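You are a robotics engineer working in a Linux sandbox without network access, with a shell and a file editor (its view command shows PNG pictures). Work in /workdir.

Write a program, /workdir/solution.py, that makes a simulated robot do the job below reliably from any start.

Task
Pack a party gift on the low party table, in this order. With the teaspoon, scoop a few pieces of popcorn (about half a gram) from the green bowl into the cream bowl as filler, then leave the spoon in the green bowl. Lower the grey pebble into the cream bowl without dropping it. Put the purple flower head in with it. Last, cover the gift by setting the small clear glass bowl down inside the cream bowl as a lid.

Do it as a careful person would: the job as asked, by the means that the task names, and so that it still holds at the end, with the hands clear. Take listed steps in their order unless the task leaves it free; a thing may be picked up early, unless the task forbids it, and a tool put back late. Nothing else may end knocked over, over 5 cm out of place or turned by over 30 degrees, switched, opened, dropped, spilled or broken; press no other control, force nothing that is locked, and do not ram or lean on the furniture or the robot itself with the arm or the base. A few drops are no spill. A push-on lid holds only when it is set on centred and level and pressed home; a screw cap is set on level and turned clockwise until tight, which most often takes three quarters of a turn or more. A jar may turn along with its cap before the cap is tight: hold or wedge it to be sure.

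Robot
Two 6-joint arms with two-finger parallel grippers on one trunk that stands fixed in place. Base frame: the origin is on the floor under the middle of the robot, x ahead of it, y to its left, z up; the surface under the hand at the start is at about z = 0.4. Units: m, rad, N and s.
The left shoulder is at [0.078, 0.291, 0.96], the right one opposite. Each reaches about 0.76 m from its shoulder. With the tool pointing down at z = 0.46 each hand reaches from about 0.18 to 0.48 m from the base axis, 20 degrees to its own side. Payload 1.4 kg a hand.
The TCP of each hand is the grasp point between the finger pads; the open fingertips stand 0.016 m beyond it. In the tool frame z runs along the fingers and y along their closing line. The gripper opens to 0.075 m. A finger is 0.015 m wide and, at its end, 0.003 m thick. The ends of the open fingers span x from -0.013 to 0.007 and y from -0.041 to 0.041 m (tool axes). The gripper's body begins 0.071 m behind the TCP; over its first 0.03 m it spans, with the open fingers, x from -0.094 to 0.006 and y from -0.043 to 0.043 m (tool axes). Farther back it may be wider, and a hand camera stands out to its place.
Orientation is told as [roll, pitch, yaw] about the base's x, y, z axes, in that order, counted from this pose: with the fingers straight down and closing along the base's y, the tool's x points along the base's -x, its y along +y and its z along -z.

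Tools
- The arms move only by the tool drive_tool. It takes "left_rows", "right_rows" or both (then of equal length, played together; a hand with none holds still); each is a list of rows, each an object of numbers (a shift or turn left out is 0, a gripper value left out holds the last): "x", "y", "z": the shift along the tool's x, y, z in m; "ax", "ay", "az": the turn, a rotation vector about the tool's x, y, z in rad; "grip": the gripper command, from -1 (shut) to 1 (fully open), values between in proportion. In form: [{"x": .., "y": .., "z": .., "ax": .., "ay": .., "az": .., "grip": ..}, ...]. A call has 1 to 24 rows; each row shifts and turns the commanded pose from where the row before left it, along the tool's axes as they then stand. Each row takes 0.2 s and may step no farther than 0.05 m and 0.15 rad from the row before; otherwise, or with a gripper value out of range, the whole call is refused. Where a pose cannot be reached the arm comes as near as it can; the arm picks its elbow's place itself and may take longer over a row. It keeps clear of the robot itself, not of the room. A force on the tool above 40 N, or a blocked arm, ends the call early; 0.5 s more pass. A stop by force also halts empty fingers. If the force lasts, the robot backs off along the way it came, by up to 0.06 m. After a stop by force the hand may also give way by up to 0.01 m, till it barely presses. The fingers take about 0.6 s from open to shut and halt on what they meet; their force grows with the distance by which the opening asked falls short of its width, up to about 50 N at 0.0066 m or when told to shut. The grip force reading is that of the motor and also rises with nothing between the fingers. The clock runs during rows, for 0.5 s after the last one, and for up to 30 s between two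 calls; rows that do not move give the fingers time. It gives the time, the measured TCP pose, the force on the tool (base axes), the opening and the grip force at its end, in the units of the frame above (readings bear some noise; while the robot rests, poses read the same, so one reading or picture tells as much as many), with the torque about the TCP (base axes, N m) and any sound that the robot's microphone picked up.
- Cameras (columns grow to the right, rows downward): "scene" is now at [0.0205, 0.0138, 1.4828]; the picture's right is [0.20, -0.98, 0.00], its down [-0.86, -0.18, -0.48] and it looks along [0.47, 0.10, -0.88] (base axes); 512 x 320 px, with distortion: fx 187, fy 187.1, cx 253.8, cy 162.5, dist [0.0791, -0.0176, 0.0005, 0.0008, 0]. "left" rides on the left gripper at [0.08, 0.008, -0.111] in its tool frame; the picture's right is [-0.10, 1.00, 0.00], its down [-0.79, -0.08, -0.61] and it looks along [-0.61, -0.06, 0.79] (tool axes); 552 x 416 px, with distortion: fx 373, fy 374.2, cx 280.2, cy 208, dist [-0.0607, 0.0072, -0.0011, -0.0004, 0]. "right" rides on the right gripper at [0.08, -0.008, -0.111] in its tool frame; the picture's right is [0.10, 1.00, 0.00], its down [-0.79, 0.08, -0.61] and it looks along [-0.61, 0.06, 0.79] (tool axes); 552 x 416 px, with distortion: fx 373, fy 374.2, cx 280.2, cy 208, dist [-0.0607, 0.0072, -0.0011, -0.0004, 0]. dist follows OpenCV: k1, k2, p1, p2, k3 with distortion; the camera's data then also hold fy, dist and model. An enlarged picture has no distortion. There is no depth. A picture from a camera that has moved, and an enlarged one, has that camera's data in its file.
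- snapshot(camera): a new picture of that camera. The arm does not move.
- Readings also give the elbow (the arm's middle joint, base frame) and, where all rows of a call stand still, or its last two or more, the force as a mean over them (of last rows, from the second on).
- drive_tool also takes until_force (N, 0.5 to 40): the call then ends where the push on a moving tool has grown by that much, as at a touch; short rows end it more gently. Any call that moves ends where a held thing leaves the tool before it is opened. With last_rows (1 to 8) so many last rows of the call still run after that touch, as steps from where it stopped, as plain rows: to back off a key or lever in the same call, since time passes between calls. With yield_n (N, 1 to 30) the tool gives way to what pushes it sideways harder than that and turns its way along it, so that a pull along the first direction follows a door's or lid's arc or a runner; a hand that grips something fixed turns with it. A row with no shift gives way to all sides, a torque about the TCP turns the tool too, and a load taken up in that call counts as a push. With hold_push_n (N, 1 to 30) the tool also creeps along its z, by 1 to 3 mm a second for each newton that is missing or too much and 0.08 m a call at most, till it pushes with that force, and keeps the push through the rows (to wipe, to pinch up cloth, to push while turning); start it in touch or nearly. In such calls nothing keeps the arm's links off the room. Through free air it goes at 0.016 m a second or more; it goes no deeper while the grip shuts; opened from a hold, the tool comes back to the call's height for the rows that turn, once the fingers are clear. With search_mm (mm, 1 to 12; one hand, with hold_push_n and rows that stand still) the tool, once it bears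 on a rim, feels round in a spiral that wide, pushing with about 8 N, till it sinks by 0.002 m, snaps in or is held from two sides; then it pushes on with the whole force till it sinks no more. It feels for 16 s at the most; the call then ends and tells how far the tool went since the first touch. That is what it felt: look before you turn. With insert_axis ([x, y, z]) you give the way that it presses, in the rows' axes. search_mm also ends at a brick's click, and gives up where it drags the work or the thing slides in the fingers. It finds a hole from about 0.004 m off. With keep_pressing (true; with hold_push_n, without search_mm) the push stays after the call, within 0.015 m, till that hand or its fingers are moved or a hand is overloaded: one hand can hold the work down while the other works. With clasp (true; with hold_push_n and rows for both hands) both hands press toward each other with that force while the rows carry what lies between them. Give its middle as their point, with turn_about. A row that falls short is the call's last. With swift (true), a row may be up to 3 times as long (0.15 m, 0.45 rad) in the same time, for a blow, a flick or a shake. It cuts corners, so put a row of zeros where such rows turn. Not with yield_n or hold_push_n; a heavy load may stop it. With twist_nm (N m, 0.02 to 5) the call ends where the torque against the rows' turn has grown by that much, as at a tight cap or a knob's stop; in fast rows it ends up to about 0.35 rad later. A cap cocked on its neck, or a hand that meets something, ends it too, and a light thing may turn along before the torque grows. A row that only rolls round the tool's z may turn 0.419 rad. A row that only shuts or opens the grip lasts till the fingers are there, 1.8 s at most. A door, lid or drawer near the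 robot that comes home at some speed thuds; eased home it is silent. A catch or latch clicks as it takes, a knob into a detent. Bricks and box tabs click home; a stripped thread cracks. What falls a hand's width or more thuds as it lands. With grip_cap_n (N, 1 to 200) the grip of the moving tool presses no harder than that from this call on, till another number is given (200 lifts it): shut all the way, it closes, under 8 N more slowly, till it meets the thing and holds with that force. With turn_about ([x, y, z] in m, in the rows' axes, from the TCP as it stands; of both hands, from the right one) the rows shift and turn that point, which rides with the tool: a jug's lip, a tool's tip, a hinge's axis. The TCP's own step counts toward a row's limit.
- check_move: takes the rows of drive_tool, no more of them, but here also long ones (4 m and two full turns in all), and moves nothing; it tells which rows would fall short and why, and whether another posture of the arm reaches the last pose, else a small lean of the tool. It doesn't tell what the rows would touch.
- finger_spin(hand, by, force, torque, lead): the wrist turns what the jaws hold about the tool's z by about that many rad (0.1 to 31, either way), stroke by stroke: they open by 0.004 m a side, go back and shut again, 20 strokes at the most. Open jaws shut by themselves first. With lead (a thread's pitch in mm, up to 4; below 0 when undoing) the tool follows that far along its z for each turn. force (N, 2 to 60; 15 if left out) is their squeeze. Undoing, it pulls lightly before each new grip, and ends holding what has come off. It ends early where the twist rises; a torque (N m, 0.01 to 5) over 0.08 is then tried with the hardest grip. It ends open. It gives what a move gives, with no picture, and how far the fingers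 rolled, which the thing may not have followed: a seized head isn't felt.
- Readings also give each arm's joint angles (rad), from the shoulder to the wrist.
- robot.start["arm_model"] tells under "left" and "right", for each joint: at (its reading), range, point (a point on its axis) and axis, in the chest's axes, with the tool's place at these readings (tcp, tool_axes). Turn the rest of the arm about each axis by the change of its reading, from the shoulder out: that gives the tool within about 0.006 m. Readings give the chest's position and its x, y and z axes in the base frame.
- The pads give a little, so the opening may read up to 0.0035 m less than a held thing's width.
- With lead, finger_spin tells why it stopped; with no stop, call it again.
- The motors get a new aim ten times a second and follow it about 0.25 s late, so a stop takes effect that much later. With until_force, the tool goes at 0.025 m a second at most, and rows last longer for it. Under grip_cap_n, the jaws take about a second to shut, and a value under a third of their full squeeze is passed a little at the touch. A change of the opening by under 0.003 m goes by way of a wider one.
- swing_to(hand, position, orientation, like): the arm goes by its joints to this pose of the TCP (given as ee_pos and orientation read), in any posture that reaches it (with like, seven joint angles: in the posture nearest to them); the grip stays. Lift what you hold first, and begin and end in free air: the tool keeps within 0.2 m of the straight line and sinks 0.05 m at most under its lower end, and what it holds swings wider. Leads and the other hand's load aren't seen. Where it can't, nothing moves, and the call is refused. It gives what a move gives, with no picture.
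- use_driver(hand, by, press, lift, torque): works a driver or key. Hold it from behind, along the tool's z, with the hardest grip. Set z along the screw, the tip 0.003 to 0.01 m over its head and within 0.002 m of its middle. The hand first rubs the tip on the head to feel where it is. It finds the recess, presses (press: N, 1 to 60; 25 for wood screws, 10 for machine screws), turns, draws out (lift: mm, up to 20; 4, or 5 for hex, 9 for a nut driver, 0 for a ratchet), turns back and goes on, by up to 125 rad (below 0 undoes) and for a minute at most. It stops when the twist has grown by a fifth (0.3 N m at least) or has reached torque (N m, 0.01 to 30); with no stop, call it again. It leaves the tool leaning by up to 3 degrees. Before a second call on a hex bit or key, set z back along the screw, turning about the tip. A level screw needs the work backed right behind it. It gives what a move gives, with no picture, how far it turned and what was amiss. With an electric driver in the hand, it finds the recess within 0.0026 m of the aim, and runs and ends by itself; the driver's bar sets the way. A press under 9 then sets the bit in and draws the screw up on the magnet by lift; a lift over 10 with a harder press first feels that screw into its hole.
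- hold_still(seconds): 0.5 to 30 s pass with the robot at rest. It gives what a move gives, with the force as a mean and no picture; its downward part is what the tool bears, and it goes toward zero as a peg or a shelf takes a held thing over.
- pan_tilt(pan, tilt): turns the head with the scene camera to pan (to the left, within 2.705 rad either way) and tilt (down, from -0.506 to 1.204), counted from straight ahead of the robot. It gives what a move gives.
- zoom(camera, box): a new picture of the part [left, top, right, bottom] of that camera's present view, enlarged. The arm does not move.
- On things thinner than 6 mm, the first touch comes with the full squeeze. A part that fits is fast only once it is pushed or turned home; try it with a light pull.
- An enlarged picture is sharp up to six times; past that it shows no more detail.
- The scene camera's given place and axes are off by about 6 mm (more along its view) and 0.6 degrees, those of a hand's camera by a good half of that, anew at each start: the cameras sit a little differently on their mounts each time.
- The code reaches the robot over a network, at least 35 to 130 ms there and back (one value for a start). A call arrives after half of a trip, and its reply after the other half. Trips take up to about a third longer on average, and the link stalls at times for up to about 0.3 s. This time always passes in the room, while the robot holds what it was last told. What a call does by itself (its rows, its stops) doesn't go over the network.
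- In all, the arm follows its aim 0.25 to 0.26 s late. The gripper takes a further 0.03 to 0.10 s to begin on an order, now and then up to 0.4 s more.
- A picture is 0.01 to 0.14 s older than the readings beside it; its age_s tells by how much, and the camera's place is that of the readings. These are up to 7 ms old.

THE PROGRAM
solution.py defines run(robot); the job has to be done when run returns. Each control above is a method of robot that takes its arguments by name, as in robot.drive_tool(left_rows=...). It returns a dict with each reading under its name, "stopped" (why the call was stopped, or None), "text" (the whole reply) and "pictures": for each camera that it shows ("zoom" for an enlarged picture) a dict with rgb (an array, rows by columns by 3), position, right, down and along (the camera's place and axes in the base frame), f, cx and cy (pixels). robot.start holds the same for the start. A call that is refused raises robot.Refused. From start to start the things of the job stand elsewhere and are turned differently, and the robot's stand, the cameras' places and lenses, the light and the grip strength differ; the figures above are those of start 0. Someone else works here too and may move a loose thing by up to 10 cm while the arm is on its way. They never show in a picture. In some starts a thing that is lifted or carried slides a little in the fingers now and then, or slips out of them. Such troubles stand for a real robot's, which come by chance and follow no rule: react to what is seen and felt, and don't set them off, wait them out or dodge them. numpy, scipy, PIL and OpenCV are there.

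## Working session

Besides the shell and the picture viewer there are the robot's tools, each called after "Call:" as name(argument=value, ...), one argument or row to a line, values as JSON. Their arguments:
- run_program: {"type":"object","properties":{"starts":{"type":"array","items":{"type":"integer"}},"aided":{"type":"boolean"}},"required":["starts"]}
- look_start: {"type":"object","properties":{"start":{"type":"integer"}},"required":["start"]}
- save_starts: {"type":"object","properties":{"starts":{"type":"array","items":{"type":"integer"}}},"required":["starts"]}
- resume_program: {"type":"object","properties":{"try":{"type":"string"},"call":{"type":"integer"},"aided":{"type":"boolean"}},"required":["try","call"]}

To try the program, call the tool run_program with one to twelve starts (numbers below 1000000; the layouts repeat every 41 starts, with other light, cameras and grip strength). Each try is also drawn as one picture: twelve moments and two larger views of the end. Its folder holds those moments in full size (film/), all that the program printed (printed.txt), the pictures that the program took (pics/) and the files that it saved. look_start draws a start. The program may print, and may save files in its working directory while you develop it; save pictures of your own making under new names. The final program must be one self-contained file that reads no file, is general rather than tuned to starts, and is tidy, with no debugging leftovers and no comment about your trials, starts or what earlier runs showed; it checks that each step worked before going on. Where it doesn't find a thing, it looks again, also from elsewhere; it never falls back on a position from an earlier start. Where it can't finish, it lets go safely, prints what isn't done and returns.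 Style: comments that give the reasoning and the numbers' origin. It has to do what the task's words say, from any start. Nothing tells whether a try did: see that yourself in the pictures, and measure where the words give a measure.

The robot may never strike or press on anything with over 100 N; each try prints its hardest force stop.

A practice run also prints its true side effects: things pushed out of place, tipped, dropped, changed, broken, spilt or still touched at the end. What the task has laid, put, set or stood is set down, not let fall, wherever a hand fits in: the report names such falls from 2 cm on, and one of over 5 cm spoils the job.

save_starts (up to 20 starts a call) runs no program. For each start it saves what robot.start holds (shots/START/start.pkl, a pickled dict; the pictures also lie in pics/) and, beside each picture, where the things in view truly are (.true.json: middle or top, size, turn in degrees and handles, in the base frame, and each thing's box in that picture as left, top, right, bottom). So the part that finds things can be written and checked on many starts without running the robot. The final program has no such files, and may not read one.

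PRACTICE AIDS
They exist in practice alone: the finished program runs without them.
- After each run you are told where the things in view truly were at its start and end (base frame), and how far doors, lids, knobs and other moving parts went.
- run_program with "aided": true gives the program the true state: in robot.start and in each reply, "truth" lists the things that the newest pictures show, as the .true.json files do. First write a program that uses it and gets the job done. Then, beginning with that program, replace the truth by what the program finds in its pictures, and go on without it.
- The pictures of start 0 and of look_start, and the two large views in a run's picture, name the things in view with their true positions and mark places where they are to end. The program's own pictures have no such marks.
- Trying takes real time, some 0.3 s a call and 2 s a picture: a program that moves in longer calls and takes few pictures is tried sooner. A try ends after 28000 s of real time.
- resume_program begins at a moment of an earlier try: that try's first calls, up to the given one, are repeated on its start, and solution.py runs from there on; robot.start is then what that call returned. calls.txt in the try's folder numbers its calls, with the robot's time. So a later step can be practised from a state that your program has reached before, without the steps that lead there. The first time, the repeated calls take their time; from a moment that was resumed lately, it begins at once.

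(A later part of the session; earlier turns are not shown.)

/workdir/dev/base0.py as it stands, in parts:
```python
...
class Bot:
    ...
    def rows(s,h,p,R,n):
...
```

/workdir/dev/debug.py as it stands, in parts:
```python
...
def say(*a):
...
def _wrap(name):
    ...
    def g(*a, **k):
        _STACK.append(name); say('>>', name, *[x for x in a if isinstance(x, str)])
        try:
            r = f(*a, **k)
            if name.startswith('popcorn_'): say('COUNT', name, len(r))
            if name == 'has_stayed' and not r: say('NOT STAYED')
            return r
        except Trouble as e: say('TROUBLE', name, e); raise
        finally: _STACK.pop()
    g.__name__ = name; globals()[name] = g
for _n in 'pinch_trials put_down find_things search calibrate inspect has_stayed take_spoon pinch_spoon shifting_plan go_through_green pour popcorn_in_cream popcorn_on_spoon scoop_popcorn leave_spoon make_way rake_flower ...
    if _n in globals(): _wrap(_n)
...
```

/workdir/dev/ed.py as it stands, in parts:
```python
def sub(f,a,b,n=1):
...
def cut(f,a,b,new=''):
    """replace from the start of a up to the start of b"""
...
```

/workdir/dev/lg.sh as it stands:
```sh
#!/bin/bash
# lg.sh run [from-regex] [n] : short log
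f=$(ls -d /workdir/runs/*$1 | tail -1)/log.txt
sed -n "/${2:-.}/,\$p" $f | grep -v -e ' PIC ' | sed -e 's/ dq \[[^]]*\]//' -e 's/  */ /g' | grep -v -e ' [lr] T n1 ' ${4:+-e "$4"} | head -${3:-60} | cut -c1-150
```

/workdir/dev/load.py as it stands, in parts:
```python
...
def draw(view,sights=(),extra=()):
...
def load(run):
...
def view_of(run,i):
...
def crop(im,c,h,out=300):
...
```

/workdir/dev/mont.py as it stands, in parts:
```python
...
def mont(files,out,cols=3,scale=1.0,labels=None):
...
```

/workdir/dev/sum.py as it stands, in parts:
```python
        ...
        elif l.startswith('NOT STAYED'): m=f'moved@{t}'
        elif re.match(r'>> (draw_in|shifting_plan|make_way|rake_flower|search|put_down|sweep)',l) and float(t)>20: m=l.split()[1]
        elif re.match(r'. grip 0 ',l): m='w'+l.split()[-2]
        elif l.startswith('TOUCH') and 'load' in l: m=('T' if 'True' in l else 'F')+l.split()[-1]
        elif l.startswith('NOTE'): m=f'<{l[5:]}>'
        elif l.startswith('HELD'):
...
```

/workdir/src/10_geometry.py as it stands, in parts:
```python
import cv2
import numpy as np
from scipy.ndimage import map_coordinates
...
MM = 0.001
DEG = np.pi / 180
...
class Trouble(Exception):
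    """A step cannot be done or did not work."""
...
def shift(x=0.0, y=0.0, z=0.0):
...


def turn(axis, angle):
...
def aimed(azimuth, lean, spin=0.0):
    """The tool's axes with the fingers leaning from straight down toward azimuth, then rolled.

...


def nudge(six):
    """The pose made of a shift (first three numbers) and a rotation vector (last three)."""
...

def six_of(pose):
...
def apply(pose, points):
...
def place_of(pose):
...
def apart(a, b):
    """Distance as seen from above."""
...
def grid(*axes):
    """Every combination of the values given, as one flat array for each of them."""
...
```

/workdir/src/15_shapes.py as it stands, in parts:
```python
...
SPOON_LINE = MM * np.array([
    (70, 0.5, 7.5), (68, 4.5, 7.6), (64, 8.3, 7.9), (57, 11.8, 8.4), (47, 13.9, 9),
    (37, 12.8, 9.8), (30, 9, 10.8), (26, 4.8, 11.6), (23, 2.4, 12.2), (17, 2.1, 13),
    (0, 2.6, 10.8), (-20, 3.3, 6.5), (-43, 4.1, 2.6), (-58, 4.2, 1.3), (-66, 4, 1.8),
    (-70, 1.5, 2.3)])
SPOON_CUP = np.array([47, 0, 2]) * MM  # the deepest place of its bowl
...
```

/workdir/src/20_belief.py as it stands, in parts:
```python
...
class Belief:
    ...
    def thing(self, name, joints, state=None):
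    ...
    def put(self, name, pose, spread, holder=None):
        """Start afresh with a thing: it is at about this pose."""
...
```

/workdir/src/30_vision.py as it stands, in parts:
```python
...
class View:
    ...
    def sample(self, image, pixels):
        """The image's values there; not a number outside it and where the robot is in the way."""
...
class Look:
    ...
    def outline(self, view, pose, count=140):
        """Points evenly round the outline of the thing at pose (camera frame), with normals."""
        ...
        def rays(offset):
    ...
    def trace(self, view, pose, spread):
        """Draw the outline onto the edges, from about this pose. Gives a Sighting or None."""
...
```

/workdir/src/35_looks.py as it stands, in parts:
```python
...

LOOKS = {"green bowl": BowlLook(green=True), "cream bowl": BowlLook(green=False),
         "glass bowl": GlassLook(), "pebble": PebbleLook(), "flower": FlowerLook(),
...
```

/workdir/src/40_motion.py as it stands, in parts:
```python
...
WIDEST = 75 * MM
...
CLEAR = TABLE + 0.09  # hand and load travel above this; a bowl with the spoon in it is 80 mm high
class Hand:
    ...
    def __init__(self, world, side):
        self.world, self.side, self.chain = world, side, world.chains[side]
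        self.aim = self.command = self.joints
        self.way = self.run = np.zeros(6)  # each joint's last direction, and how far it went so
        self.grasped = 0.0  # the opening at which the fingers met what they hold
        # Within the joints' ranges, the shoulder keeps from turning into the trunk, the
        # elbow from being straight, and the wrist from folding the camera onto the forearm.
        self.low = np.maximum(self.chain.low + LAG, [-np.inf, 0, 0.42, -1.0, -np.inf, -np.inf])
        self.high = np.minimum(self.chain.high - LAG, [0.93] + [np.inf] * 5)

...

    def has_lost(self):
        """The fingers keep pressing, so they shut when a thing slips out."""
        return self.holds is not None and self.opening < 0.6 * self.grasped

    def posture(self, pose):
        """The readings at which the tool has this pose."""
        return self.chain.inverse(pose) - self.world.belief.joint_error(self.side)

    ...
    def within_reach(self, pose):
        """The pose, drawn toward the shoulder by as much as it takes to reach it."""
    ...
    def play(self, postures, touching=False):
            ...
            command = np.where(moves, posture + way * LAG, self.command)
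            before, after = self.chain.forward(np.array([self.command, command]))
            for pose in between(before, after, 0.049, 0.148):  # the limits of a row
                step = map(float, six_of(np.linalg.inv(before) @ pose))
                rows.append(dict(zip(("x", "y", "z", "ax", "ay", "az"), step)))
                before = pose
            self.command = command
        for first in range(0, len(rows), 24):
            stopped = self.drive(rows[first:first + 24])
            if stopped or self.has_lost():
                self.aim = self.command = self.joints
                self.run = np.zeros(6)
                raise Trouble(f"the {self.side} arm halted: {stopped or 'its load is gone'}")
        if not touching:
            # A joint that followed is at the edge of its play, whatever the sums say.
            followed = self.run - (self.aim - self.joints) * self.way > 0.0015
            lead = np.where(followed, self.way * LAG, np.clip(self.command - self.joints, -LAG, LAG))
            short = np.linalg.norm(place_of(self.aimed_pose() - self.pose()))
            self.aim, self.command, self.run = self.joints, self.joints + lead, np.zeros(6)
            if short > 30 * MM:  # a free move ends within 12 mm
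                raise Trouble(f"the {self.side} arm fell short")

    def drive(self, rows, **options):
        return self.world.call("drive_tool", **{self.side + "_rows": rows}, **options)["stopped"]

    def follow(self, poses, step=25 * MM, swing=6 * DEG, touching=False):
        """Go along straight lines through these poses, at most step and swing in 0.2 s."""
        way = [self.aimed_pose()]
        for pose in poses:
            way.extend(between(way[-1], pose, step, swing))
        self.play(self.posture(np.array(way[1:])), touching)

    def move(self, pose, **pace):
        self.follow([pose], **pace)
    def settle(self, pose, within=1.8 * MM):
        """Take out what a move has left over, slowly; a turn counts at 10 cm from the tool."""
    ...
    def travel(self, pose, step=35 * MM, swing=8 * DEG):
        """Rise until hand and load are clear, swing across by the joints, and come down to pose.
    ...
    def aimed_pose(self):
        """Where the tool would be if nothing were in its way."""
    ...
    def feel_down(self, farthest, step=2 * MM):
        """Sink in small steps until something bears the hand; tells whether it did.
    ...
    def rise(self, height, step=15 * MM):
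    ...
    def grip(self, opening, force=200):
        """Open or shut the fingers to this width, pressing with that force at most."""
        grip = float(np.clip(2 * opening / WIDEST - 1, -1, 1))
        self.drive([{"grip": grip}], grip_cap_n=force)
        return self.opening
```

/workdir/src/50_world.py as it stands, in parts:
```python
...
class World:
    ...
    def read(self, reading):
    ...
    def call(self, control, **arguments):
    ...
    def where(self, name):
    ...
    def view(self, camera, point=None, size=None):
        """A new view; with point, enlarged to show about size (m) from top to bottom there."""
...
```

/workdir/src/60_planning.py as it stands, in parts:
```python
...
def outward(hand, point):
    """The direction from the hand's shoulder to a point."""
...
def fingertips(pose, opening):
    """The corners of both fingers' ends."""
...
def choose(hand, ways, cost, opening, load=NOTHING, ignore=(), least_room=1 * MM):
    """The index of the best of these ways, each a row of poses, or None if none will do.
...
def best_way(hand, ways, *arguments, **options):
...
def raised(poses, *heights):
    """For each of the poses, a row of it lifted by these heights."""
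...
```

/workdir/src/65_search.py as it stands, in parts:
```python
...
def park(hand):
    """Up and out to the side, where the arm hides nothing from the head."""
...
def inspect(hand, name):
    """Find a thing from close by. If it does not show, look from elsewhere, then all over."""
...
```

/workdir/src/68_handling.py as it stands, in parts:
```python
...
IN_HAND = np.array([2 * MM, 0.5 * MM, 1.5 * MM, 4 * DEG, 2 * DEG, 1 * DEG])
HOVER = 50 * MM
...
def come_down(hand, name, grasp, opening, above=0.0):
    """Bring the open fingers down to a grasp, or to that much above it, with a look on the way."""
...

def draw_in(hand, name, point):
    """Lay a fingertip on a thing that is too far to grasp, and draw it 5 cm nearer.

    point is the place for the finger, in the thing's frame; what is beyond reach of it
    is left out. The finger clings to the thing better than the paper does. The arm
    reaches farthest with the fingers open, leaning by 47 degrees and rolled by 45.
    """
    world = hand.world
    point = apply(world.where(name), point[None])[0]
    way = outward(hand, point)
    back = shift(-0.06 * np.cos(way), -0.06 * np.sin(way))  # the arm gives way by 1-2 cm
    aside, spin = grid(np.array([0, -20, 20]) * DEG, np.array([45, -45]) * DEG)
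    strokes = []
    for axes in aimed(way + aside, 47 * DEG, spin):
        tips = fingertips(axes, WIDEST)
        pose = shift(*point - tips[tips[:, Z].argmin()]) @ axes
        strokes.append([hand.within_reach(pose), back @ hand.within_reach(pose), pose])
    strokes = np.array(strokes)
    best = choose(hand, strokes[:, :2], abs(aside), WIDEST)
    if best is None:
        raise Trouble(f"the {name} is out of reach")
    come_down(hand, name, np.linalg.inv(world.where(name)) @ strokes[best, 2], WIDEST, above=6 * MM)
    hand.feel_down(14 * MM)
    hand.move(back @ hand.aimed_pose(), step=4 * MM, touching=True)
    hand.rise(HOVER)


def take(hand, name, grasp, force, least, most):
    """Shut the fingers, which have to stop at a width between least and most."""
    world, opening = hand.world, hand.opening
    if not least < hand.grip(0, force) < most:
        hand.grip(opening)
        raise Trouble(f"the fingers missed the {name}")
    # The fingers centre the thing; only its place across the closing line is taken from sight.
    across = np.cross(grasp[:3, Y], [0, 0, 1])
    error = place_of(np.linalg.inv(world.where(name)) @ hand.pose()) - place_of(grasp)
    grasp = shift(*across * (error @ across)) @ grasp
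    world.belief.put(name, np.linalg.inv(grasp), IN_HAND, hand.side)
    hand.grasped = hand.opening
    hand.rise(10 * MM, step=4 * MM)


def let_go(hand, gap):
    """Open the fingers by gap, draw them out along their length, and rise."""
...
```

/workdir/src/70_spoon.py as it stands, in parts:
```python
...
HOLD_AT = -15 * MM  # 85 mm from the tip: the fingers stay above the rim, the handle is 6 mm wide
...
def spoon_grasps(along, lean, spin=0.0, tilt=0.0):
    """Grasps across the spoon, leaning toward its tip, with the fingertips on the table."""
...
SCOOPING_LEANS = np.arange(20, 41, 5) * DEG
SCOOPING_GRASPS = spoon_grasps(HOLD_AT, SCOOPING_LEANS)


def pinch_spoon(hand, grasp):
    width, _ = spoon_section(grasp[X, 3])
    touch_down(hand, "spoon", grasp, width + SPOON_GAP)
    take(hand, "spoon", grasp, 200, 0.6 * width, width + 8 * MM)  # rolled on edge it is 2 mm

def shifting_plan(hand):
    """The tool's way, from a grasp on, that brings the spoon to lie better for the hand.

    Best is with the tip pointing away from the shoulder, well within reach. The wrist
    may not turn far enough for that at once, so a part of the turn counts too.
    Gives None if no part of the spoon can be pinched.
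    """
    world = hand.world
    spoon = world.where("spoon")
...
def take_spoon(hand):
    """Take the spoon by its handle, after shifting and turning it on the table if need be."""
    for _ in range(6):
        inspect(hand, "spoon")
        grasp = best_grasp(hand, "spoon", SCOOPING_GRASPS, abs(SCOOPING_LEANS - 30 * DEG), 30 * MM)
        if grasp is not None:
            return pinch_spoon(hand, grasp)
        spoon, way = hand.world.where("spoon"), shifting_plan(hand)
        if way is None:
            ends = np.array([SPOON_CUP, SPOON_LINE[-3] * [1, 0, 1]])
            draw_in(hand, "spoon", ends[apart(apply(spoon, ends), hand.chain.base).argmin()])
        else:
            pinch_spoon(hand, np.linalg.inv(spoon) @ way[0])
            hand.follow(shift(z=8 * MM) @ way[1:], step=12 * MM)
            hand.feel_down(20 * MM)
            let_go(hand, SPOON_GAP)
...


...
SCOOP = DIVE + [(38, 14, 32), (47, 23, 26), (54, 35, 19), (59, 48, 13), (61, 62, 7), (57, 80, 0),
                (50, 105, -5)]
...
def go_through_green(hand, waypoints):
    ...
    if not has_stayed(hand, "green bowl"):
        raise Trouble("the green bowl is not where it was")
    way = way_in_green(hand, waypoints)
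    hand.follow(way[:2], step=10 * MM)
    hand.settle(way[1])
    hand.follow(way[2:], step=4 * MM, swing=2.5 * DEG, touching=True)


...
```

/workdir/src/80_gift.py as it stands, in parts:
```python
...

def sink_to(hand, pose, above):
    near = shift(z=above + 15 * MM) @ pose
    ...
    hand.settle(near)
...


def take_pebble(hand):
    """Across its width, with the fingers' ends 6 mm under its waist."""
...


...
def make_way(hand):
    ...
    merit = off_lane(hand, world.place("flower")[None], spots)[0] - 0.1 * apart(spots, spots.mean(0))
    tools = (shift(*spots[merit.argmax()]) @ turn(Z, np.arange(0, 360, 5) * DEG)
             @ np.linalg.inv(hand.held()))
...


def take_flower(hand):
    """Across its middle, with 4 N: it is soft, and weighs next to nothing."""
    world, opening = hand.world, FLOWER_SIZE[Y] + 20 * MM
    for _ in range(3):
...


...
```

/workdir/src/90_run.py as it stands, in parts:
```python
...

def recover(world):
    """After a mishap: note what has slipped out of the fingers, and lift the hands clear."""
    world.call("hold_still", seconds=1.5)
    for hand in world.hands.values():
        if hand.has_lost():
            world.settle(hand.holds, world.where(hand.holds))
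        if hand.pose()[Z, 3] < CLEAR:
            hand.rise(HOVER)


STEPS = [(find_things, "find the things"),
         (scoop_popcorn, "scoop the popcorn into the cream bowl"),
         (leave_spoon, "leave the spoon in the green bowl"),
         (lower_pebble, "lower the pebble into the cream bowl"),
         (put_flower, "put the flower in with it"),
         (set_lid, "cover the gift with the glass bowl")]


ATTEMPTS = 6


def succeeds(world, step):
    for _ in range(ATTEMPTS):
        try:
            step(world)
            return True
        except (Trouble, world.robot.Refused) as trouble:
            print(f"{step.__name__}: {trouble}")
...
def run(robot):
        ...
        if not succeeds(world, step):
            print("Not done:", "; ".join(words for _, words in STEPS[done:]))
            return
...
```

View /tmp/m.png

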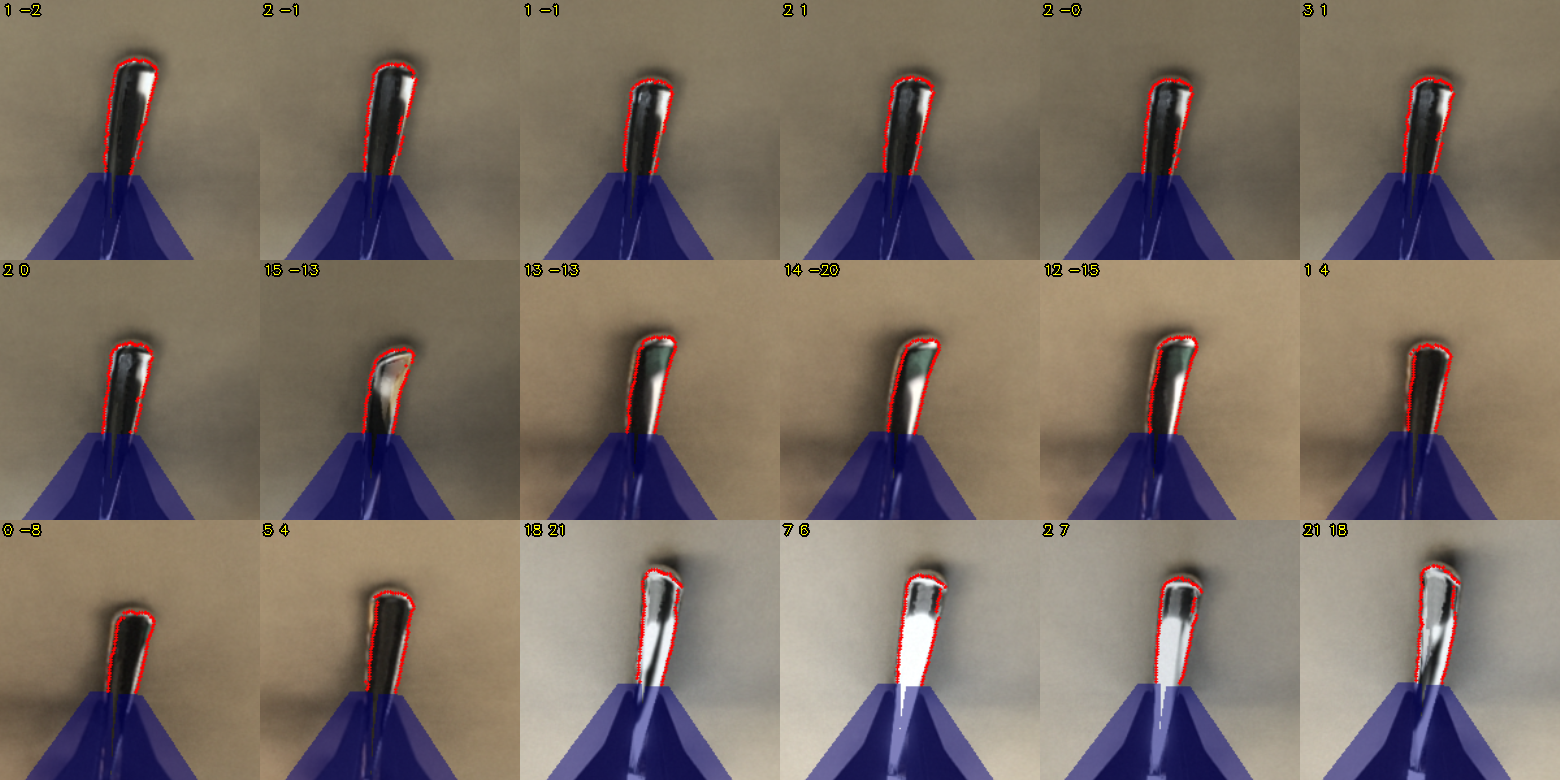

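```bash
cd /workdir; cat > /tmp/e.py <<'E'
exec(open('/workdir/dev/ed.py').read())
# hand
sub('40_motion.py','''        self.grasped = 0.0  # the opening at which the fingers met what they hold
''','''        self.squeeze = 200  # the cap on the fingers' force
        self.source = None  # the pose from which the thing in the fingers was taken
''')
cut('40_motion.py','    def has_lost(self):','    def posture(','''    def has_lost(self):
        """The fingers keep pressing, so they shut when a thing slips out. Empty they read 0-0.6 mm."""
        return self.holds is not None and self.opening < 1 * MM

''')
sub('40_motion.py','''        self.drive([{"grip": grip}], grip_cap_n=force)
''','''        self.squeeze = force
        self.drive([{"grip": grip}], grip_cap_n=force)
''')
sub('40_motion.py','''            stopped = self.drive(rows[first:first + 24])
            if stopped or self.has_lost():
                self.aim = self.command = self.joints
                self.run = np.zeros(6)
                raise Trouble(f"the {self.side} arm halted: {stopped or 'its load is gone'}")
''','''            self.drive(rows[first:first + 24])
            if self.has_lost():
                self.halt(f"the {self.holds} has slipped out")
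''')
cut('40_motion.py','    def drive(self','    def follow(','''    def drive(self, rows, **options):
        stopped = self.world.call("drive_tool", **{self.side + "_rows": rows}, **options)["stopped"]
        if stopped:
            self.halt(stopped)

    def halt(self, reason):
        self.aim = self.command = self.joints
        self.run = np.zeros(6)
        raise Trouble(f"the {self.side} arm halted: {reason}")

''')
sub('68_handling.py','''    world.belief.put(name, np.linalg.inv(grasp), IN_HAND, hand.side)
    hand.grasped = hand.opening
''','''    hand.source = world.where(name)
    world.belief.put(name, np.linalg.inv(grasp), IN_HAND, hand.side)
''')
cut('68_handling.py','def draw_in(','def take(','''def draw_in(hand, name, points):
    """Lay a fingertip on a thing that is too far to grasp, and draw it 5 cm nearer.

    points are the places for the finger, in the thing's frame; the nearest is best. The
    finger clings to the thing better than the paper does. The arm reaches farthest
    with the fingers open, leaning by 47 degrees and rolled by 45.
    """
    world, strokes, costs = hand.world, [], []
    aside, spin = grid(np.arange(-40, 41, 20) * DEG, np.array([45, -45]) * DEG)
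    for point in apply(world.where(name), points):
        way = outward(hand, point)
        back = shift(-0.06 * np.cos(way), -0.06 * np.sin(way))  # the arm gives way by 1-2 cm
        for axes, turned in zip(aimed(way + aside, 47 * DEG, spin), abs(aside)):
            tips = fingertips(axes, WIDEST)
            pose = shift(*point - tips[tips[:, Z].argmin()]) @ axes
            start = hand.within_reach(pose)
            strokes.append([start, back @ start, pose])
            costs.append(turned + 20 * apart(point, hand.chain.base)
                         + 100 * apart(place_of(start), place_of(pose)))
    strokes = np.array(strokes)
    best = choose(hand, strokes[:, :2], np.array(costs), WIDEST)
    if best is None:
        raise Trouble(f"the {name} is out of reach")
    come_down(hand, name, np.linalg.inv(world.where(name)) @ strokes[best, 2], WIDEST, above=6 * MM)
    hand.feel_down(14 * MM)
    stroke = place_of(strokes[best, 1] - strokes[best, 0])
    hand.move(shift(*stroke) @ hand.aimed_pose(), step=4 * MM, touching=True)
    hand.rise(HOVER)


''')
s=open('/workdir/src/80_gift.py').read(); i=s.index('def sink_to'); j=s.index('def take_pebble'); sink=s[i:j]
cut('80_gift.py','def sink_to','def take_pebble')
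open('/workdir/src/68_handling.py','a').write('\n\n'+sink+'''def set_down(hand, pose, gap=16 * MM):
    """Set the held thing down by feel, so that it rests at this pose."""
    tool = hand.within_reach(pose @ np.linalg.inv(hand.held()))
    if apart(place_of(tool), place_of(hand.pose())) > 20 * MM:
        hand.travel(shift(z=30 * MM) @ tool, step=20 * MM, swing=6 * DEG)
    sink_to(hand, tool, above=6 * MM)
    if not hand.feel_down(24 * MM):
        raise Trouble(f"the {hand.holds} did not come to rest")
    let_go(hand, gap)
''')
cut('80_gift.py','''    tools = (shift(*spots[merit.argmax()])''','\n\ndef take_flower','''    poses = shift(*spots[merit.argmax()]) @ turn(Z, np.arange(0, 360, 5) * DEG)
    tools = poses @ np.linalg.inv(hand.held())
    change = np.linalg.norm(hand.posture(tools) - hand.joints, axis=-1)
    set_down(hand, best_way(hand, raised(tools, 0, -5 * MM), change, 28 * MM)[0] @ hand.held())
''')
# spoon
sub('70_spoon.py','''            ends = np.array([SPOON_CUP, SPOON_LINE[-3] * [1, 0, 1]])
            draw_in(hand, "spoon", ends[apart(apply(spoon, ends), hand.chain.base).argmin()])
''','''            draw_in(hand, "spoon", np.array([SPOON_CUP, SPOON_LINE[-3] * [1, 0, 1]]))
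''')
sub('70_spoon.py','''    for _ in range(6):
        inspect(hand, "spoon")''','''    for _ in range(8):
        inspect(hand, "spoon")''')
sub('70_spoon.py','''        if grasp is not None:
            return pinch_spoon(hand, grasp)
''','''        if grasp is not None:
            pinch_spoon(hand, grasp)
            hand.rise(30 * MM)
            if is_held_flat(hand, 10 * DEG):
                return
            set_down(hand, hand.source)
            continue
''')
sub('70_spoon.py','def shifting_plan(','''def is_held_flat(hand, tolerance):
    """Look how the spoon sits in the fingers; tells whether it is rolled by less than tolerance.

    The spoon can lie on its cup rolled by up to 20 degrees, and a pinch keeps that. From
    there it creeps onto its edge. The handle's end curves up, so a roll bends its outline.
    """
    world = hand.world
    start = world.where("spoon") @ PINCH_POINT
    sighting = HANDLE.trace(world.view(hand.side), start, IN_PINCH)
    if sighting and sighting.share * sighting.shown > 0.4:
        # Of the six numbers, the view from behind tells the slide along the handle and the roll.
        change = nudge(six_of(np.linalg.inv(start) @ sighting.pose) * [1, 0, 0, 1, 0, 0])
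        held = hand.held() @ PINCH_POINT @ change @ np.linalg.inv(PINCH_POINT)
        world.belief.put("spoon", held, IN_HAND, hand.side)
    return abs(hand.held()[Y, Z]) < np.sin(tolerance) and hand.opening > 4.5 * MM  # flat: 5.4-6


def shifting_plan(''')
sub('70_spoon.py','''SCOOPING_GRASPS = spoon_grasps(HOLD_AT, SCOOPING_LEANS)
''','''SCOOPING_GRASPS = spoon_grasps(HOLD_AT, SCOOPING_LEANS)
# The frame on the handle where they hold it, and how far it may be from its place there.
PINCH_POINT = shift(HOLD_AT, 0, 7.5 * MM) @ turn(Y, -11.5 * DEG)
IN_PINCH = np.array([4 * MM, 0.7 * MM, 2 * MM, 20 * DEG, 2 * DEG, 0.5 * DEG])
HANDLE = HandleLook(PINCH_POINT)
''')
sub('35_looks.py','LOOKS = {','''class HandleLook(SpoonLook):
    """The end of the spoon that sticks out of the fingers, in a frame at the place where they hold it."""

    def __init__(self, frame):
        super().__init__()
        self.points = apply(np.linalg.inv(frame), self.points[self.points[:, X] < 10 * MM])

    def clean(self, view, rays):
        return abs(view.sample(view.blue, rays(4))) < 0.1  # only against the paper


LOOKS = {''')
sub('70_spoon.py','''        raise Trouble("the green bowl is not where it was")
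    way = way_in_green''','''        raise Trouble("the green bowl is not where it was")
    if not is_held_flat(hand, 18 * DEG) and waypoints is SCOOP:
        set_down(hand, hand.source)
        raise Trouble("the spoon has rolled in the fingers")
    way = way_in_green''')
cut('90_run.py','def recover(','STEPS = ','''def recover(world):
    """After a mishap: lift the hands clear, and note what has slipped out of the fingers."""
    world.call("hold_still", seconds=1.5)
    for hand in world.hands.values():
        with suppress(Trouble):
            if hand.holds:
                hand.grip(0, hand.squeeze)
            if hand.has_lost():
                world.settle(hand.holds, world.where(hand.holds))
            if hand.pose()[Z, 3] < CLEAR:
                hand.rise(HOVER)


def give_up(world):
    """Put back what is still held, and take the hands away."""
    for hand in world.hands.values():
        for _ in range(3):
            try:
                if hand.holds:
                    set_down(hand, hand.source)
                park(hand)
                break
            except (Trouble, world.robot.Refused):
                recover(world)


''')
sub('90_run.py','''            print("Not done:"''','''            give_up(world)
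            print("Not done:"''')
sub('10_geometry.py','import cv2\n','from contextlib import suppress\n\nimport cv2\n')
sub('/workdir/dev/debug.py',"'pinch_trials put_down find_things ","'pinch_trials set_down give_up is_held_flat find_things ")
sub('/workdir/dev/debug.py',"""            if name == 'has_stayed'""","""            if name == 'is_held_flat':
                h = a[0]; t = [t for t in _W[0].truth or [] if t['name'] == 'teaspoon']; P = _W[0].where('spoon')
                say('ROLL %.0f' % (np.arcsin(h.held()[Y, Z]) / DEG), 'x %.0f' % (np.linalg.inv(h.held())[X, 3] * 1e3), *(['tilt %d/%.0f' % (t[0]['tilt'], np.arccos(P[2, 2]) / DEG)] if t and P[2, 2] > 0.85 else []))
            if name == 'has_stayed'""")
sub('/workdir/dev/sum.py',"        elif l.startswith('NOTE')","        elif l.startswith('ROLL'): m='r'+l[5:].replace(' x ','x').replace(' tilt ','t')\n        elif l.startswith('NOTE')")
sub('/workdir/dev/sum.py',"put_down|sweep","set_down|give_up")
E
python3 /tmp/e.py; dev/build.sh
```

```text
2136 solution.py
```

Call:
run_program(
  starts=[9,23,30],
  aided=true,
)

```text
start 9: the program ran to its end; ended at 518 s after 332 calls; force stops 0; side effects: none; picture: runs/021_start9/film.png
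truly, at the start (base frame, m): teaspoon middle [0.566, -0.37, 0.407], turned -105.0 degrees; snack bowl middle [0.404, -0.179, 0.431], turned 177.0 degrees; snack bowl middle [0.45, -0.02, 0.431], turned 180.0 degrees; painted pebble middle [0.491, 0.139, 0.416], turned 180.0 degrees; fresh flower head middle [0.606, 0.189, 0.406], turned 110.0 degrees; glass rinse bowl middle [0.49, 0.14, 0.42], turned 180.0 degrees; fine paint brush middle [0.363, 0.169, 0.403], turned -1.0 degrees; fine paint brush middle [0.371, 0.171, 0.403], turned -1.0 degrees; fine paint brush middle [0.378, 0.173, 0.403], turned 0.0 degrees; fine paint brush middle [0.385, 0.175, 0.403], turned 0.0 degrees; fine paint brush middle [0.392, 0.177, 0.403], turned 0.0 degrees; fine paint brush middle [0.356, 0.177, 0.403], turned -1.0 degrees; fine paint brush middle [0.349, 0.175, 0.403], turned -1.0 degrees; flameless candle middle [0.723, -0.166, 0.473], turned -30.0 degrees; glass goblet middle [0.688, -0.001, 0.49], turned 100.0 degrees; candle switch middle [0.709, -0.192, 0.424], slid to 0.009 (shut 0.0, open 0.009)
truly, at the end (base frame, m): teaspoon middle [0.391, -0.209, 0.445], turned 78.0 degrees; snack bowl middle [0.404, -0.179, 0.431], turned 177.0 degrees; snack bowl middle [0.45, -0.02, 0.431], turned 179.0 degrees; fresh flower head middle [0.433, -0.05, 0.421], turned 33.0 degrees; glass rinse bowl middle [0.449, -0.014, 0.447], turned 145.0 degrees; fine paint brush middle [0.356, 0.177, 0.403], turned -1.0 degrees; fine paint brush middle [0.349, 0.175, 0.403], turned -1.0 degrees; fine paint brush middle [0.392, 0.177, 0.403], turned 0.0 degrees; fine paint brush middle [0.385, 0.175, 0.403], turned 0.0 degrees; fine paint brush middle [0.378, 0.173, 0.403], turned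 0.0 degrees; fine paint brush middle [0.371, 0.171, 0.403], turned -1.0 degrees; fine paint brush middle [0.363, 0.169, 0.403], turned -1.0 degrees
truly, parts that move: candle switch slides from 0 (shut) to 9 (open) mm: 9 at the start, 9 to 9 on the way, 9 at the end; flip lid turns from 0 (shut) to 150 (open) degrees: -0 at the start, -0 to -0 on the way, -0 at the end; flip lid turns from 0 (shut) to 150 (open) degrees: -0 at the start, -0 to -0 on the way, -0 at the end; flip lid turns from 0 (shut) to 150 (open) degrees: -0 at the start, -0 to -0 on the way, -0 at the end; flip lid turns from 0 (shut) to 150 (open) degrees: -0 at the start, -0 to -0 on the way, -0 at the end; flip lid turns from 0 (shut) to 150 (open) degrees: -0 at the start, -0 to -0 on the way, -0 at the end; flip lid turns from 0 (shut) to 150 (open) degrees: -0 at the start, -0 to -0 on the way, -0 at the end
The gift is packed.

start 23: the program ran to its end; ended at 394 s after 278 calls; force stops 0; side effects: none; picture: runs/021_start23/film.png
truly, at the start (base frame, m): teaspoon middle [0.487, -0.35, 0.407], turned 109.0 degrees; snack bowl middle [0.39, -0.18, 0.431], turned 180.0 degrees; snack bowl middle [0.338, -0.026, 0.431], turned -180.0 degrees; painted pebble middle [0.441, 0.139, 0.416], turned 180.0 degrees; fresh flower head middle [0.503, 0.274, 0.406], turned -120.0 degrees; glass rinse bowl middle [0.44, 0.14, 0.42], turned 180.0 degrees; fine paint brush middle [0.342, 0.177, 0.403], turned 0.0 degrees; fine paint brush middle [0.335, 0.175, 0.403], turned 0.0 degrees; fine paint brush middle [0.328, 0.173, 0.403], turned 0.0 degrees; fine paint brush middle [0.321, 0.171, 0.403], turned -1.0 degrees; fine paint brush middle [0.313, 0.169, 0.403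], turned -1.0 degrees; fine paint brush middle [0.306, 0.177, 0.403], turned -1.0 degrees; fine paint brush middle [0.299, 0.175, 0.403], turned -1.0 degrees; glass goblet middle [0.638, -0.001, 0.49], turned 100.0 degrees; flameless candle middle [0.673, -0.166, 0.473], turned -30.0 degrees; flip lid middle [0.76, -0.208, 0.548], turned to -0.0 degrees (shut 0.0, open 150.0)
truly, at the end (base frame, m): teaspoon middle [0.381, -0.212, 0.444], turned 67.0 degrees; snack bowl middle [0.39, -0.18, 0.431], turned 180.0 degrees; snack bowl middle [0.338, -0.026, 0.431], turned -180.0 degrees; painted pebble middle [0.453, 0.128, 0.416], turned -147.0 degrees; fresh flower head middle [0.503, 0.274, 0.406], turned -120.0 degrees; glass rinse bowl middle [0.442, 0.139, 0.42], turned -180.0 degrees; fine paint brush middle [0.306, 0.177, 0.403], turned -1.0 degrees; fine paint brush middle [0.342, 0.177, 0.403], turned 0.0 degrees; fine paint brush middle [0.335, 0.175, 0.403], turned 0.0 degrees; fine paint brush middle [0.299, 0.175, 0.403], turned -1.0 degrees; fine paint brush middle [0.328, 0.173, 0.403], turned 0.0 degrees; fine paint brush middle [0.321, 0.171, 0.403], turned -1.0 degrees; fine paint brush middle [0.313, 0.169, 0.403], turned -1.0 degrees
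truly, parts that move: flip lid turns from 0 (shut) to 150 (open) degrees: -0 at the start, -0 to -0 on the way, -0 at the end; flip lid turns from 0 (shut) to 150 (open) degrees: -0 at the start, -0 to -0 on the way, -0 at the end; flip lid turns from 0 (shut) to 150 (open) degrees: -0 at the start, -0 to -0 on the way, -0 at the end; flip lid turns from 0 (shut) to 150 (open) degrees: -0 at the start, -0 to -0 on the way, -0 at the end; candle switch slides from 0 (shut) to 9 (open) mm: 9 at the start, 9 to 9 on the way, 9 at the end; flip lid turns from 0 (shut) to 150 (open) degrees: -0 at the start, -0 to -0 on the way, -0 at the end; flip lid turns from 0 (shut) to 150 (open) degrees: -0 at the start, -0 to -0 on the way, -0 at the end
scoop_popcorn: the fingers missed the spoon
scoop_popcorn: the fingers missed the spoon
lower_pebble: the left arm halted: stopped in row 3 (left hand): the held thing left the tool; the commanded pose is now the measured one
lower_pebble: the left arm halted: stopped in row 3 (left hand): the held thing left the tool; the commanded pose is now the measured one
lower_pebble: the left arm halted: stopped in row 3 (left hand): the held thing left the tool; the commanded pose is now the measured one
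Not done: lower the pebble into the cream bowl; put the flower in with it; cover the gift with the glass bowl

start 30: the program ran to its end; ended at 321 s after 224 calls; force stops 0; side effects: none; picture: runs/021_start30/film.png
truly, at the start (base frame, m): teaspoon middle [0.561, -0.242, 0.407], turned -77.0 degrees; snack bowl middle [0.436, -0.097, 0.431], turned -10.0 degrees; snack bowl middle [0.5, 0.08, 0.431], turned 180.0 degrees; painted pebble middle [0.542, 0.239, 0.416], turned 180.0 degrees; fresh flower head middle [0.542, 0.345, 0.406], turned 64.0 degrees; glass rinse bowl middle [0.54, 0.24, 0.42], turned 180.0 degrees; fine paint brush middle [0.421, 0.271, 0.403], turned -1.0 degrees; fine paint brush middle [0.428, 0.273, 0.403], turned 0.0 degrees; fine paint brush middle [0.413, 0.269, 0.403], turned -1.0 degrees; fine paint brush middle [0.435, 0.275, 0.403], turned 0.0 degrees; fine paint brush middle [0.442, 0.277, 0.403], turned 0.0 degrees; fine paint brush middle [0.406, 0.277, 0.403], turned -1.0 degrees; fine paint brush middle [0.399, 0.275, 0.403], turned -1.0 degrees; glass goblet middle [0.738, 0.099, 0.49], turned 100.0 degrees; large clay pot middle [0.817, 0.243, 0.476], turned 33.0 degrees
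truly, at the end (base frame, m): teaspoon middle [0.438, -0.13, 0.443], turned 99.0 degrees; snack bowl middle [0.436, -0.097, 0.431], turned -10.0 degrees; snack bowl middle [0.501, 0.083, 0.431], turned 177.0 degrees; painted pebble middle [0.518, 0.09, 0.415], turned 131.0 degrees; glass rinse bowl middle [0.505, 0.081, 0.447], turned 155.0 degrees; fine paint brush middle [0.399, 0.275, 0.403], turned -1.0 degrees; fine paint brush middle [0.406, 0.277, 0.403], turned -1.0 degrees; fine paint brush middle [0.413, 0.269, 0.403], turned -1.0 degrees; fine paint brush middle [0.421, 0.271, 0.403], turned -1.0 degrees; fine paint brush middle [0.428, 0.273, 0.403], turned 0.0 degrees; fine paint brush middle [0.435, 0.275, 0.403], turned 0.0 degrees; fine paint brush middle [0.442, 0.277, 0.403], turned 0.0 degrees
truly, parts that move: candle switch slides from 0 (shut) to 9 (open) mm: 9 at the start, 9 to 9 on the way, 9 at the end; flip lid turns from 0 (shut) to 150 (open) degrees: -0 at the start, -0 to -0 on the way, -0 at the end; flip lid turns from 0 (shut) to 150 (open) degrees: -0 at the start, -0 to -0 on the way, -0 at the end; flip lid turns from 0 (shut) to 150 (open) degrees: -0 at the start, -0 to -0 on the way, -0 at the end; flip lid turns from 0 (shut) to 150 (open) degrees: -0 at the start, -0 to -0 on the way, -0 at the end; flip lid turns from 0 (shut) to 150 (open) degrees: -0 at the start, -0 to -0 on the way, -0 at the end
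scoop_popcorn: the fingers missed the spoon
put_flower: the flower is not where it was
The gift is packed.
```

```bash
cd /workdir; python3 dev/sum.py 21
```

```text
start9 shifting_plan draw_in shifting_plan w5.1 T-2.7 w5.9 [108.5 spoon [ 8.5 2.9 -0.2] yaw -93.0 -96 tilt 15 0 w 5.9] r-10x-21t15/11 set_down T2.4 w5.5 [143.6 spoon [ 7.6 2.1 -0.3] yaw -93.0 -97 tilt 18 0 w 5.5] r-15x-20t18/15 set_down T4.3 w5.5 [178.7 spoon [ 8.6 3.3 -1.6] yaw -93.0 -97 tilt 18 0 w 5.5] r-0x-22t18/0 [188.4 spoon [3.7 0.6 1.6] yaw 78.0 74 tilt 18 5 w 5.5] c0 r-0x-22 [206.7 spoon [2.3 0.8 1.1] yaw 79.0 74 tilt 20 4 w 5.5] s1 [215.1 spoon [ 1.7 -6.9 -2.1] yaw -20.0 -25 tilt 20 5 w 5.5] [233.3 spoon [ 0.7 0.9 -0. ] yaw 78.0 74 tilt 21 5 w 5.5] c1 r-0x-22 [249.4 spoon [0.5 0.3 0.5] yaw 79.0 74 tilt 23 5 w 5.5] s1 [257.5 spoon [-2.1 -3.5 -0.8] yaw -20.0 -25 tilt 23 5 w 5.5] [275.4 spoon [1. 1.4 0.5] yaw 79.0 74 tilt 26 5 w 5.5] c3 r-0x-22 [290.4 spoon [0.3 0.2 0.5] yaw 80.0 74 tilt 32 5 w 5.1] s1 [298.5 spoon [-1.5 -2.4 -1.5] yaw -18.0 -25 tilt 38 5 w 4.7] [316.6 spoon [-0.4 0.6 1.
start23 shifting_plan w0.0 [51.5 pinch_spoon the fingers missed the spoon] shifting_plan w4.8 T-3.2 w5.6 [122.0 spoon [4.4 7.7 0.6] yaw 69.0 65 tilt 21 0 w 5.6] r-13x-22t21/13 set_down T-1.8 w5.6 [160.8 spoon [4.3 8.4 1.3] yaw 67.0 63 tilt 23 0 w 5.6] r-15x-22t23/15 set_down T-0.8 w1.9 [194.9 pinch_spoon the fingers missed the spoon] w5.6 [220.7 spoon [6.2 7.6 0.1] yaw 84.0 85 tilt 13 0 w 5.6] r14x-21t13/14 set_down T0.9 w5.9 r-1x-21t0/2 c0 r-1x-21 s4 c4 r-9x-21 c5 w38.1 [335.7 ODD drive_tool stopped in row 3 (left hand): the held thing left the tool; the commanded pose is now the measured one {'stopped in row 3 (left hand)':] [335.7 lower_pebble the left arm halted: stopped in row 3 (left hand): the held thing left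 the tool; the commanded pose is now the measured one] w0.0 c5 w37.4 [361.1 ODD drive_tool stopped in row 3 (left hand): the held thing left the tool; the commanded pose is now the me
start30 shifting_plan draw_in shifting_plan w4.3 T-2.2 w2.0 [99.5 pinch_spoon the fingers missed the spoon] w5.8 r1x-17t4/1 c0 r1x-17 s4 c6 r1x-17 c5 w39.1 T5.4 c3 moved@234.8 [234.8 take_flower the flower is not where it was] c4 w45.2 w4.0 F28.7
```

```bash
cd /workdir; dev/lg.sh 021_start9 '^ *10[0-9].*pinch_spoon\|^ *9[0-9].*pinch_spoon' 48 '>>' | cut -c1-120; cat > /tmp/a.py <<'E'
exec(open('/workdir/dev/load.py').read())
ims=[];lab=[]
for run in ['021_start9','021_start23','021_start30']:
    st,R,ch=load(run); n=0
    for i,r in enumerate(R):
        if r['tag'].endswith('is_held_flat') and n<5:
            n+=1; v=view_of(run,i)
            t=[t for t in r['truth'] if t['name']=='teaspoon']
            s=HANDLE.trace(v,v.belief.thing('spoon',v.joints)@PINCH_POINT,IN_PINCH)
            ims.append(crop(draw(v,[s] if s else []),(290,130),110,260)); lab.append(f"{run[9:]}:{i} tilt {t[0]['tilt'] if t else None} "+(f"{s.share:.2f} {s.shown:.2f}" if s else ''))
mont(ims,'/tmp/m.png',5,1,lab)
E
python3 /tmp/a.py
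```

```text
 92.7 r grip 28 cap 200 -> 28.1 0.0
 97.7 r n12 at [ 467.1 -348.5 466. ] err [ 3. -0.5 -0.7] F [-5.6 0. 6.2] w 28.1
 97.7 learn spoon ok shown 0.84 share 0.95 d [ 2. 1.6 -0.1] [ 0.2 -0. -0.5] -> [ 463.3 -367.4 399.9] -96
 99.4 r n3 at [ 464.6 -342.2 442.3] err [-1.3 0.1 0.5] F [-5.2 -0.5 6.4] w 28.1
 101.2 r n6 at [ 465.3 -346.5 424.1] err [0.1 2.7 1.1] F [-6.6 0.5 7.5] w 28.1
 105.1 TOUCH True tip -0.4 
 106.1 r grip 0 cap 200 -> 5.9 58.9
 107.5 r n4 at [ 467.4 -349.6 424.3] err [-2.3 -1.1 -2.8] F [ 0.1 0.8 -0.2] w 5.9
 108.5 r n2 at [ 469.4 -349.9 455.3] err [ 2. -0.1 1. ] F [ 4.7 0.2 -5.8] w 5.9
 108.5 HELD spoon true-believed [ 8.5 2.9 -0.2] yaw -93.0 -96 tilt 15 0 w 5.9
 108.5 ROLL -10 x -21 tilt 15/11
 111.2 r n10 at [ 439.5 -344.2 446.2] err [-1.5 -0.5 -0.3] F [-7.5 -0.6 7.2] w 5.9
 112.2 r n2 at [ 439. -343.8 436. ] err [-1.9 -0.3 -1.5] F [-6.6 -0.8 7.1] w 5.9
 113.3 r n2 at [ 441.2 -343.9 438.9] err [ 0.3 -0.4 1.4] F [ 5. -0.3 -7.3] w 5.9
 114.9 r n5 at [ 443.1 -342.1 422.6] err [2.1 1.5 0.1] F [-8.4 0.3 8.7] w 5.9
 117.2 TOUCH True tip 1.7 load 2.4
 118.2 r grip 22 cap 200 -> 21.8 0.1
 121.2 r n12 at [ 464.3 -335.7 476.3] err [ 0.1 -0.1 -0.2] F [ 5.8 -0.6 -6. ] w 21.8
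 126.2 r n12 at [ 432.8 -363.9 516.5] err [ 1.2 -0.9 0.6] F [ 3.8 -0.2 -3.7] w 21.8
 126.2 learn spoon ok shown 1.00 share 0.95 d [1.3 5.4 0.2] [ 0.2 -0.1 -1.7] -> [ 444.8 -364.4 400. ] -97
 127.8 r grip 28 cap 200 -> 28.9 0.0
 132.8 r n12 at [ 446.3 -346.1 467.8] err [-1.6 0.1 0.5] F [-5.8 -1.4 6.2] w 28.9
 132.8 learn spoon ok shown 0.82 share 0.92 d [ 0.5 -1.6 -0.9] [ 0. -0.1 -0.2] -> [ 443.8 -364.5 399.9] -97
 134.4 r n3 at [ 448.3 -339.6 442.7] err [ 1.4 -0.2 1. ] F [-4.3 -0.3 4.5] w 28.9
 136.2 r n6 at [ 446.3 -344.5 422.4] err [ 0.2 1.7 -0.6] F [-4.1 0.6 6.9] w 28.9
 140.2 TOUCH True tip -0.6 
 141.1 r grip 0 cap 200 -> 5.5 59.1
 142.6 r n4 at [ 450.5 -345.5 428.3] err [-0.3 0. 1.3] F [ 6. -0.2 -9.3] w 5.5
 143.6 r n2 at [ 449.4 -345.1 458.3] err [-1. 0.4 0.1] F [ 2.1 0.4 -5.6] w 5.5
 143.6 HELD spoon true-believed [ 7.6 2.1 -0.3] yaw -93.0 -97 tilt 18 0 w 5.5
 143.6 ROLL -15 x -20 tilt 18/15
 146.5 r n11 at [ 414.7 -341.1 443.8] err [ 0.5 0.1 -2.6] F [-7. 0.5 6.7] w 5.5
 147.5 r n2 at [ 414.2 -341.3 439.3] err [-0.1 -0.1 1.7] F [-5. 0.3 4.8] w 5.5
 149.1 r n5 at [ 414. -341.6 421.7] err [-0.3 -0.5 -0.9] F [-5.5 0.1 5.2] w 5.5
 151.5 TOUCH True tip 3.7 load 4.3
 152.5 r grip 22 cap 200 -> 21.5 0.1
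 155.2 r n11 at [ 429.8 -336.7 466.6] err [ 0. -1.8 -0.2] F [ 3.9 -0.7 -4.7] w 21.5
 160.2 r n12 at [ 408.9 -361. 515.6] err [-0.9 0.6 -0.3] F [ 3.3 0.1 -4.9] w 21.5
 160.2 learn spoon ok shown 1.00 share 0.94 d [ 0.1 -2.8 0.3] [ 0.3 -0.1 1. ] -> [ 414.6 -361. 400. ] -97
 161.7 r grip 29 cap 200 -> 28.5 0.1
 166.9 r n13 at [ 419.8 -341.5 467.6] err [ 1.9 -0.6 0.5] F [-3. -1.8 5.2] w 28.5
 166.9 learn spoon ok shown 0.80 share 0.92 d [ 1.2 0.3 -1.3] [ 0. -0. -0.3] -> [ 415.5 -361.9 399.9] -97
 168.7 r n4 at [ 416.7 -330.8 439.6] err [-2.2 1. -0.3] F [-2.4 -1.3 4.4] w 28.5
 169.8 r n2 at [ 419.6 -331.4 439.7] err [ 0.6 0.4 -0.4] F [-3.3 -0.9 6.4] w 28.5
 171.4 r n5 at [ 418.3 -340.5 423.2] err [0.5 1.3 0.5] F [-1.9 0.5 3.8] w 28.5
 175.3 TOUCH True tip 0.3 
 176.3 r grip 0 cap 200 -> 5.5 59.3
 177.7 r n4 at [ 421.8 -342.6 426.6] err [ 0.6 -1.8 -0.6] F [ 1.3 0.5 -4.3] w 5.5
```

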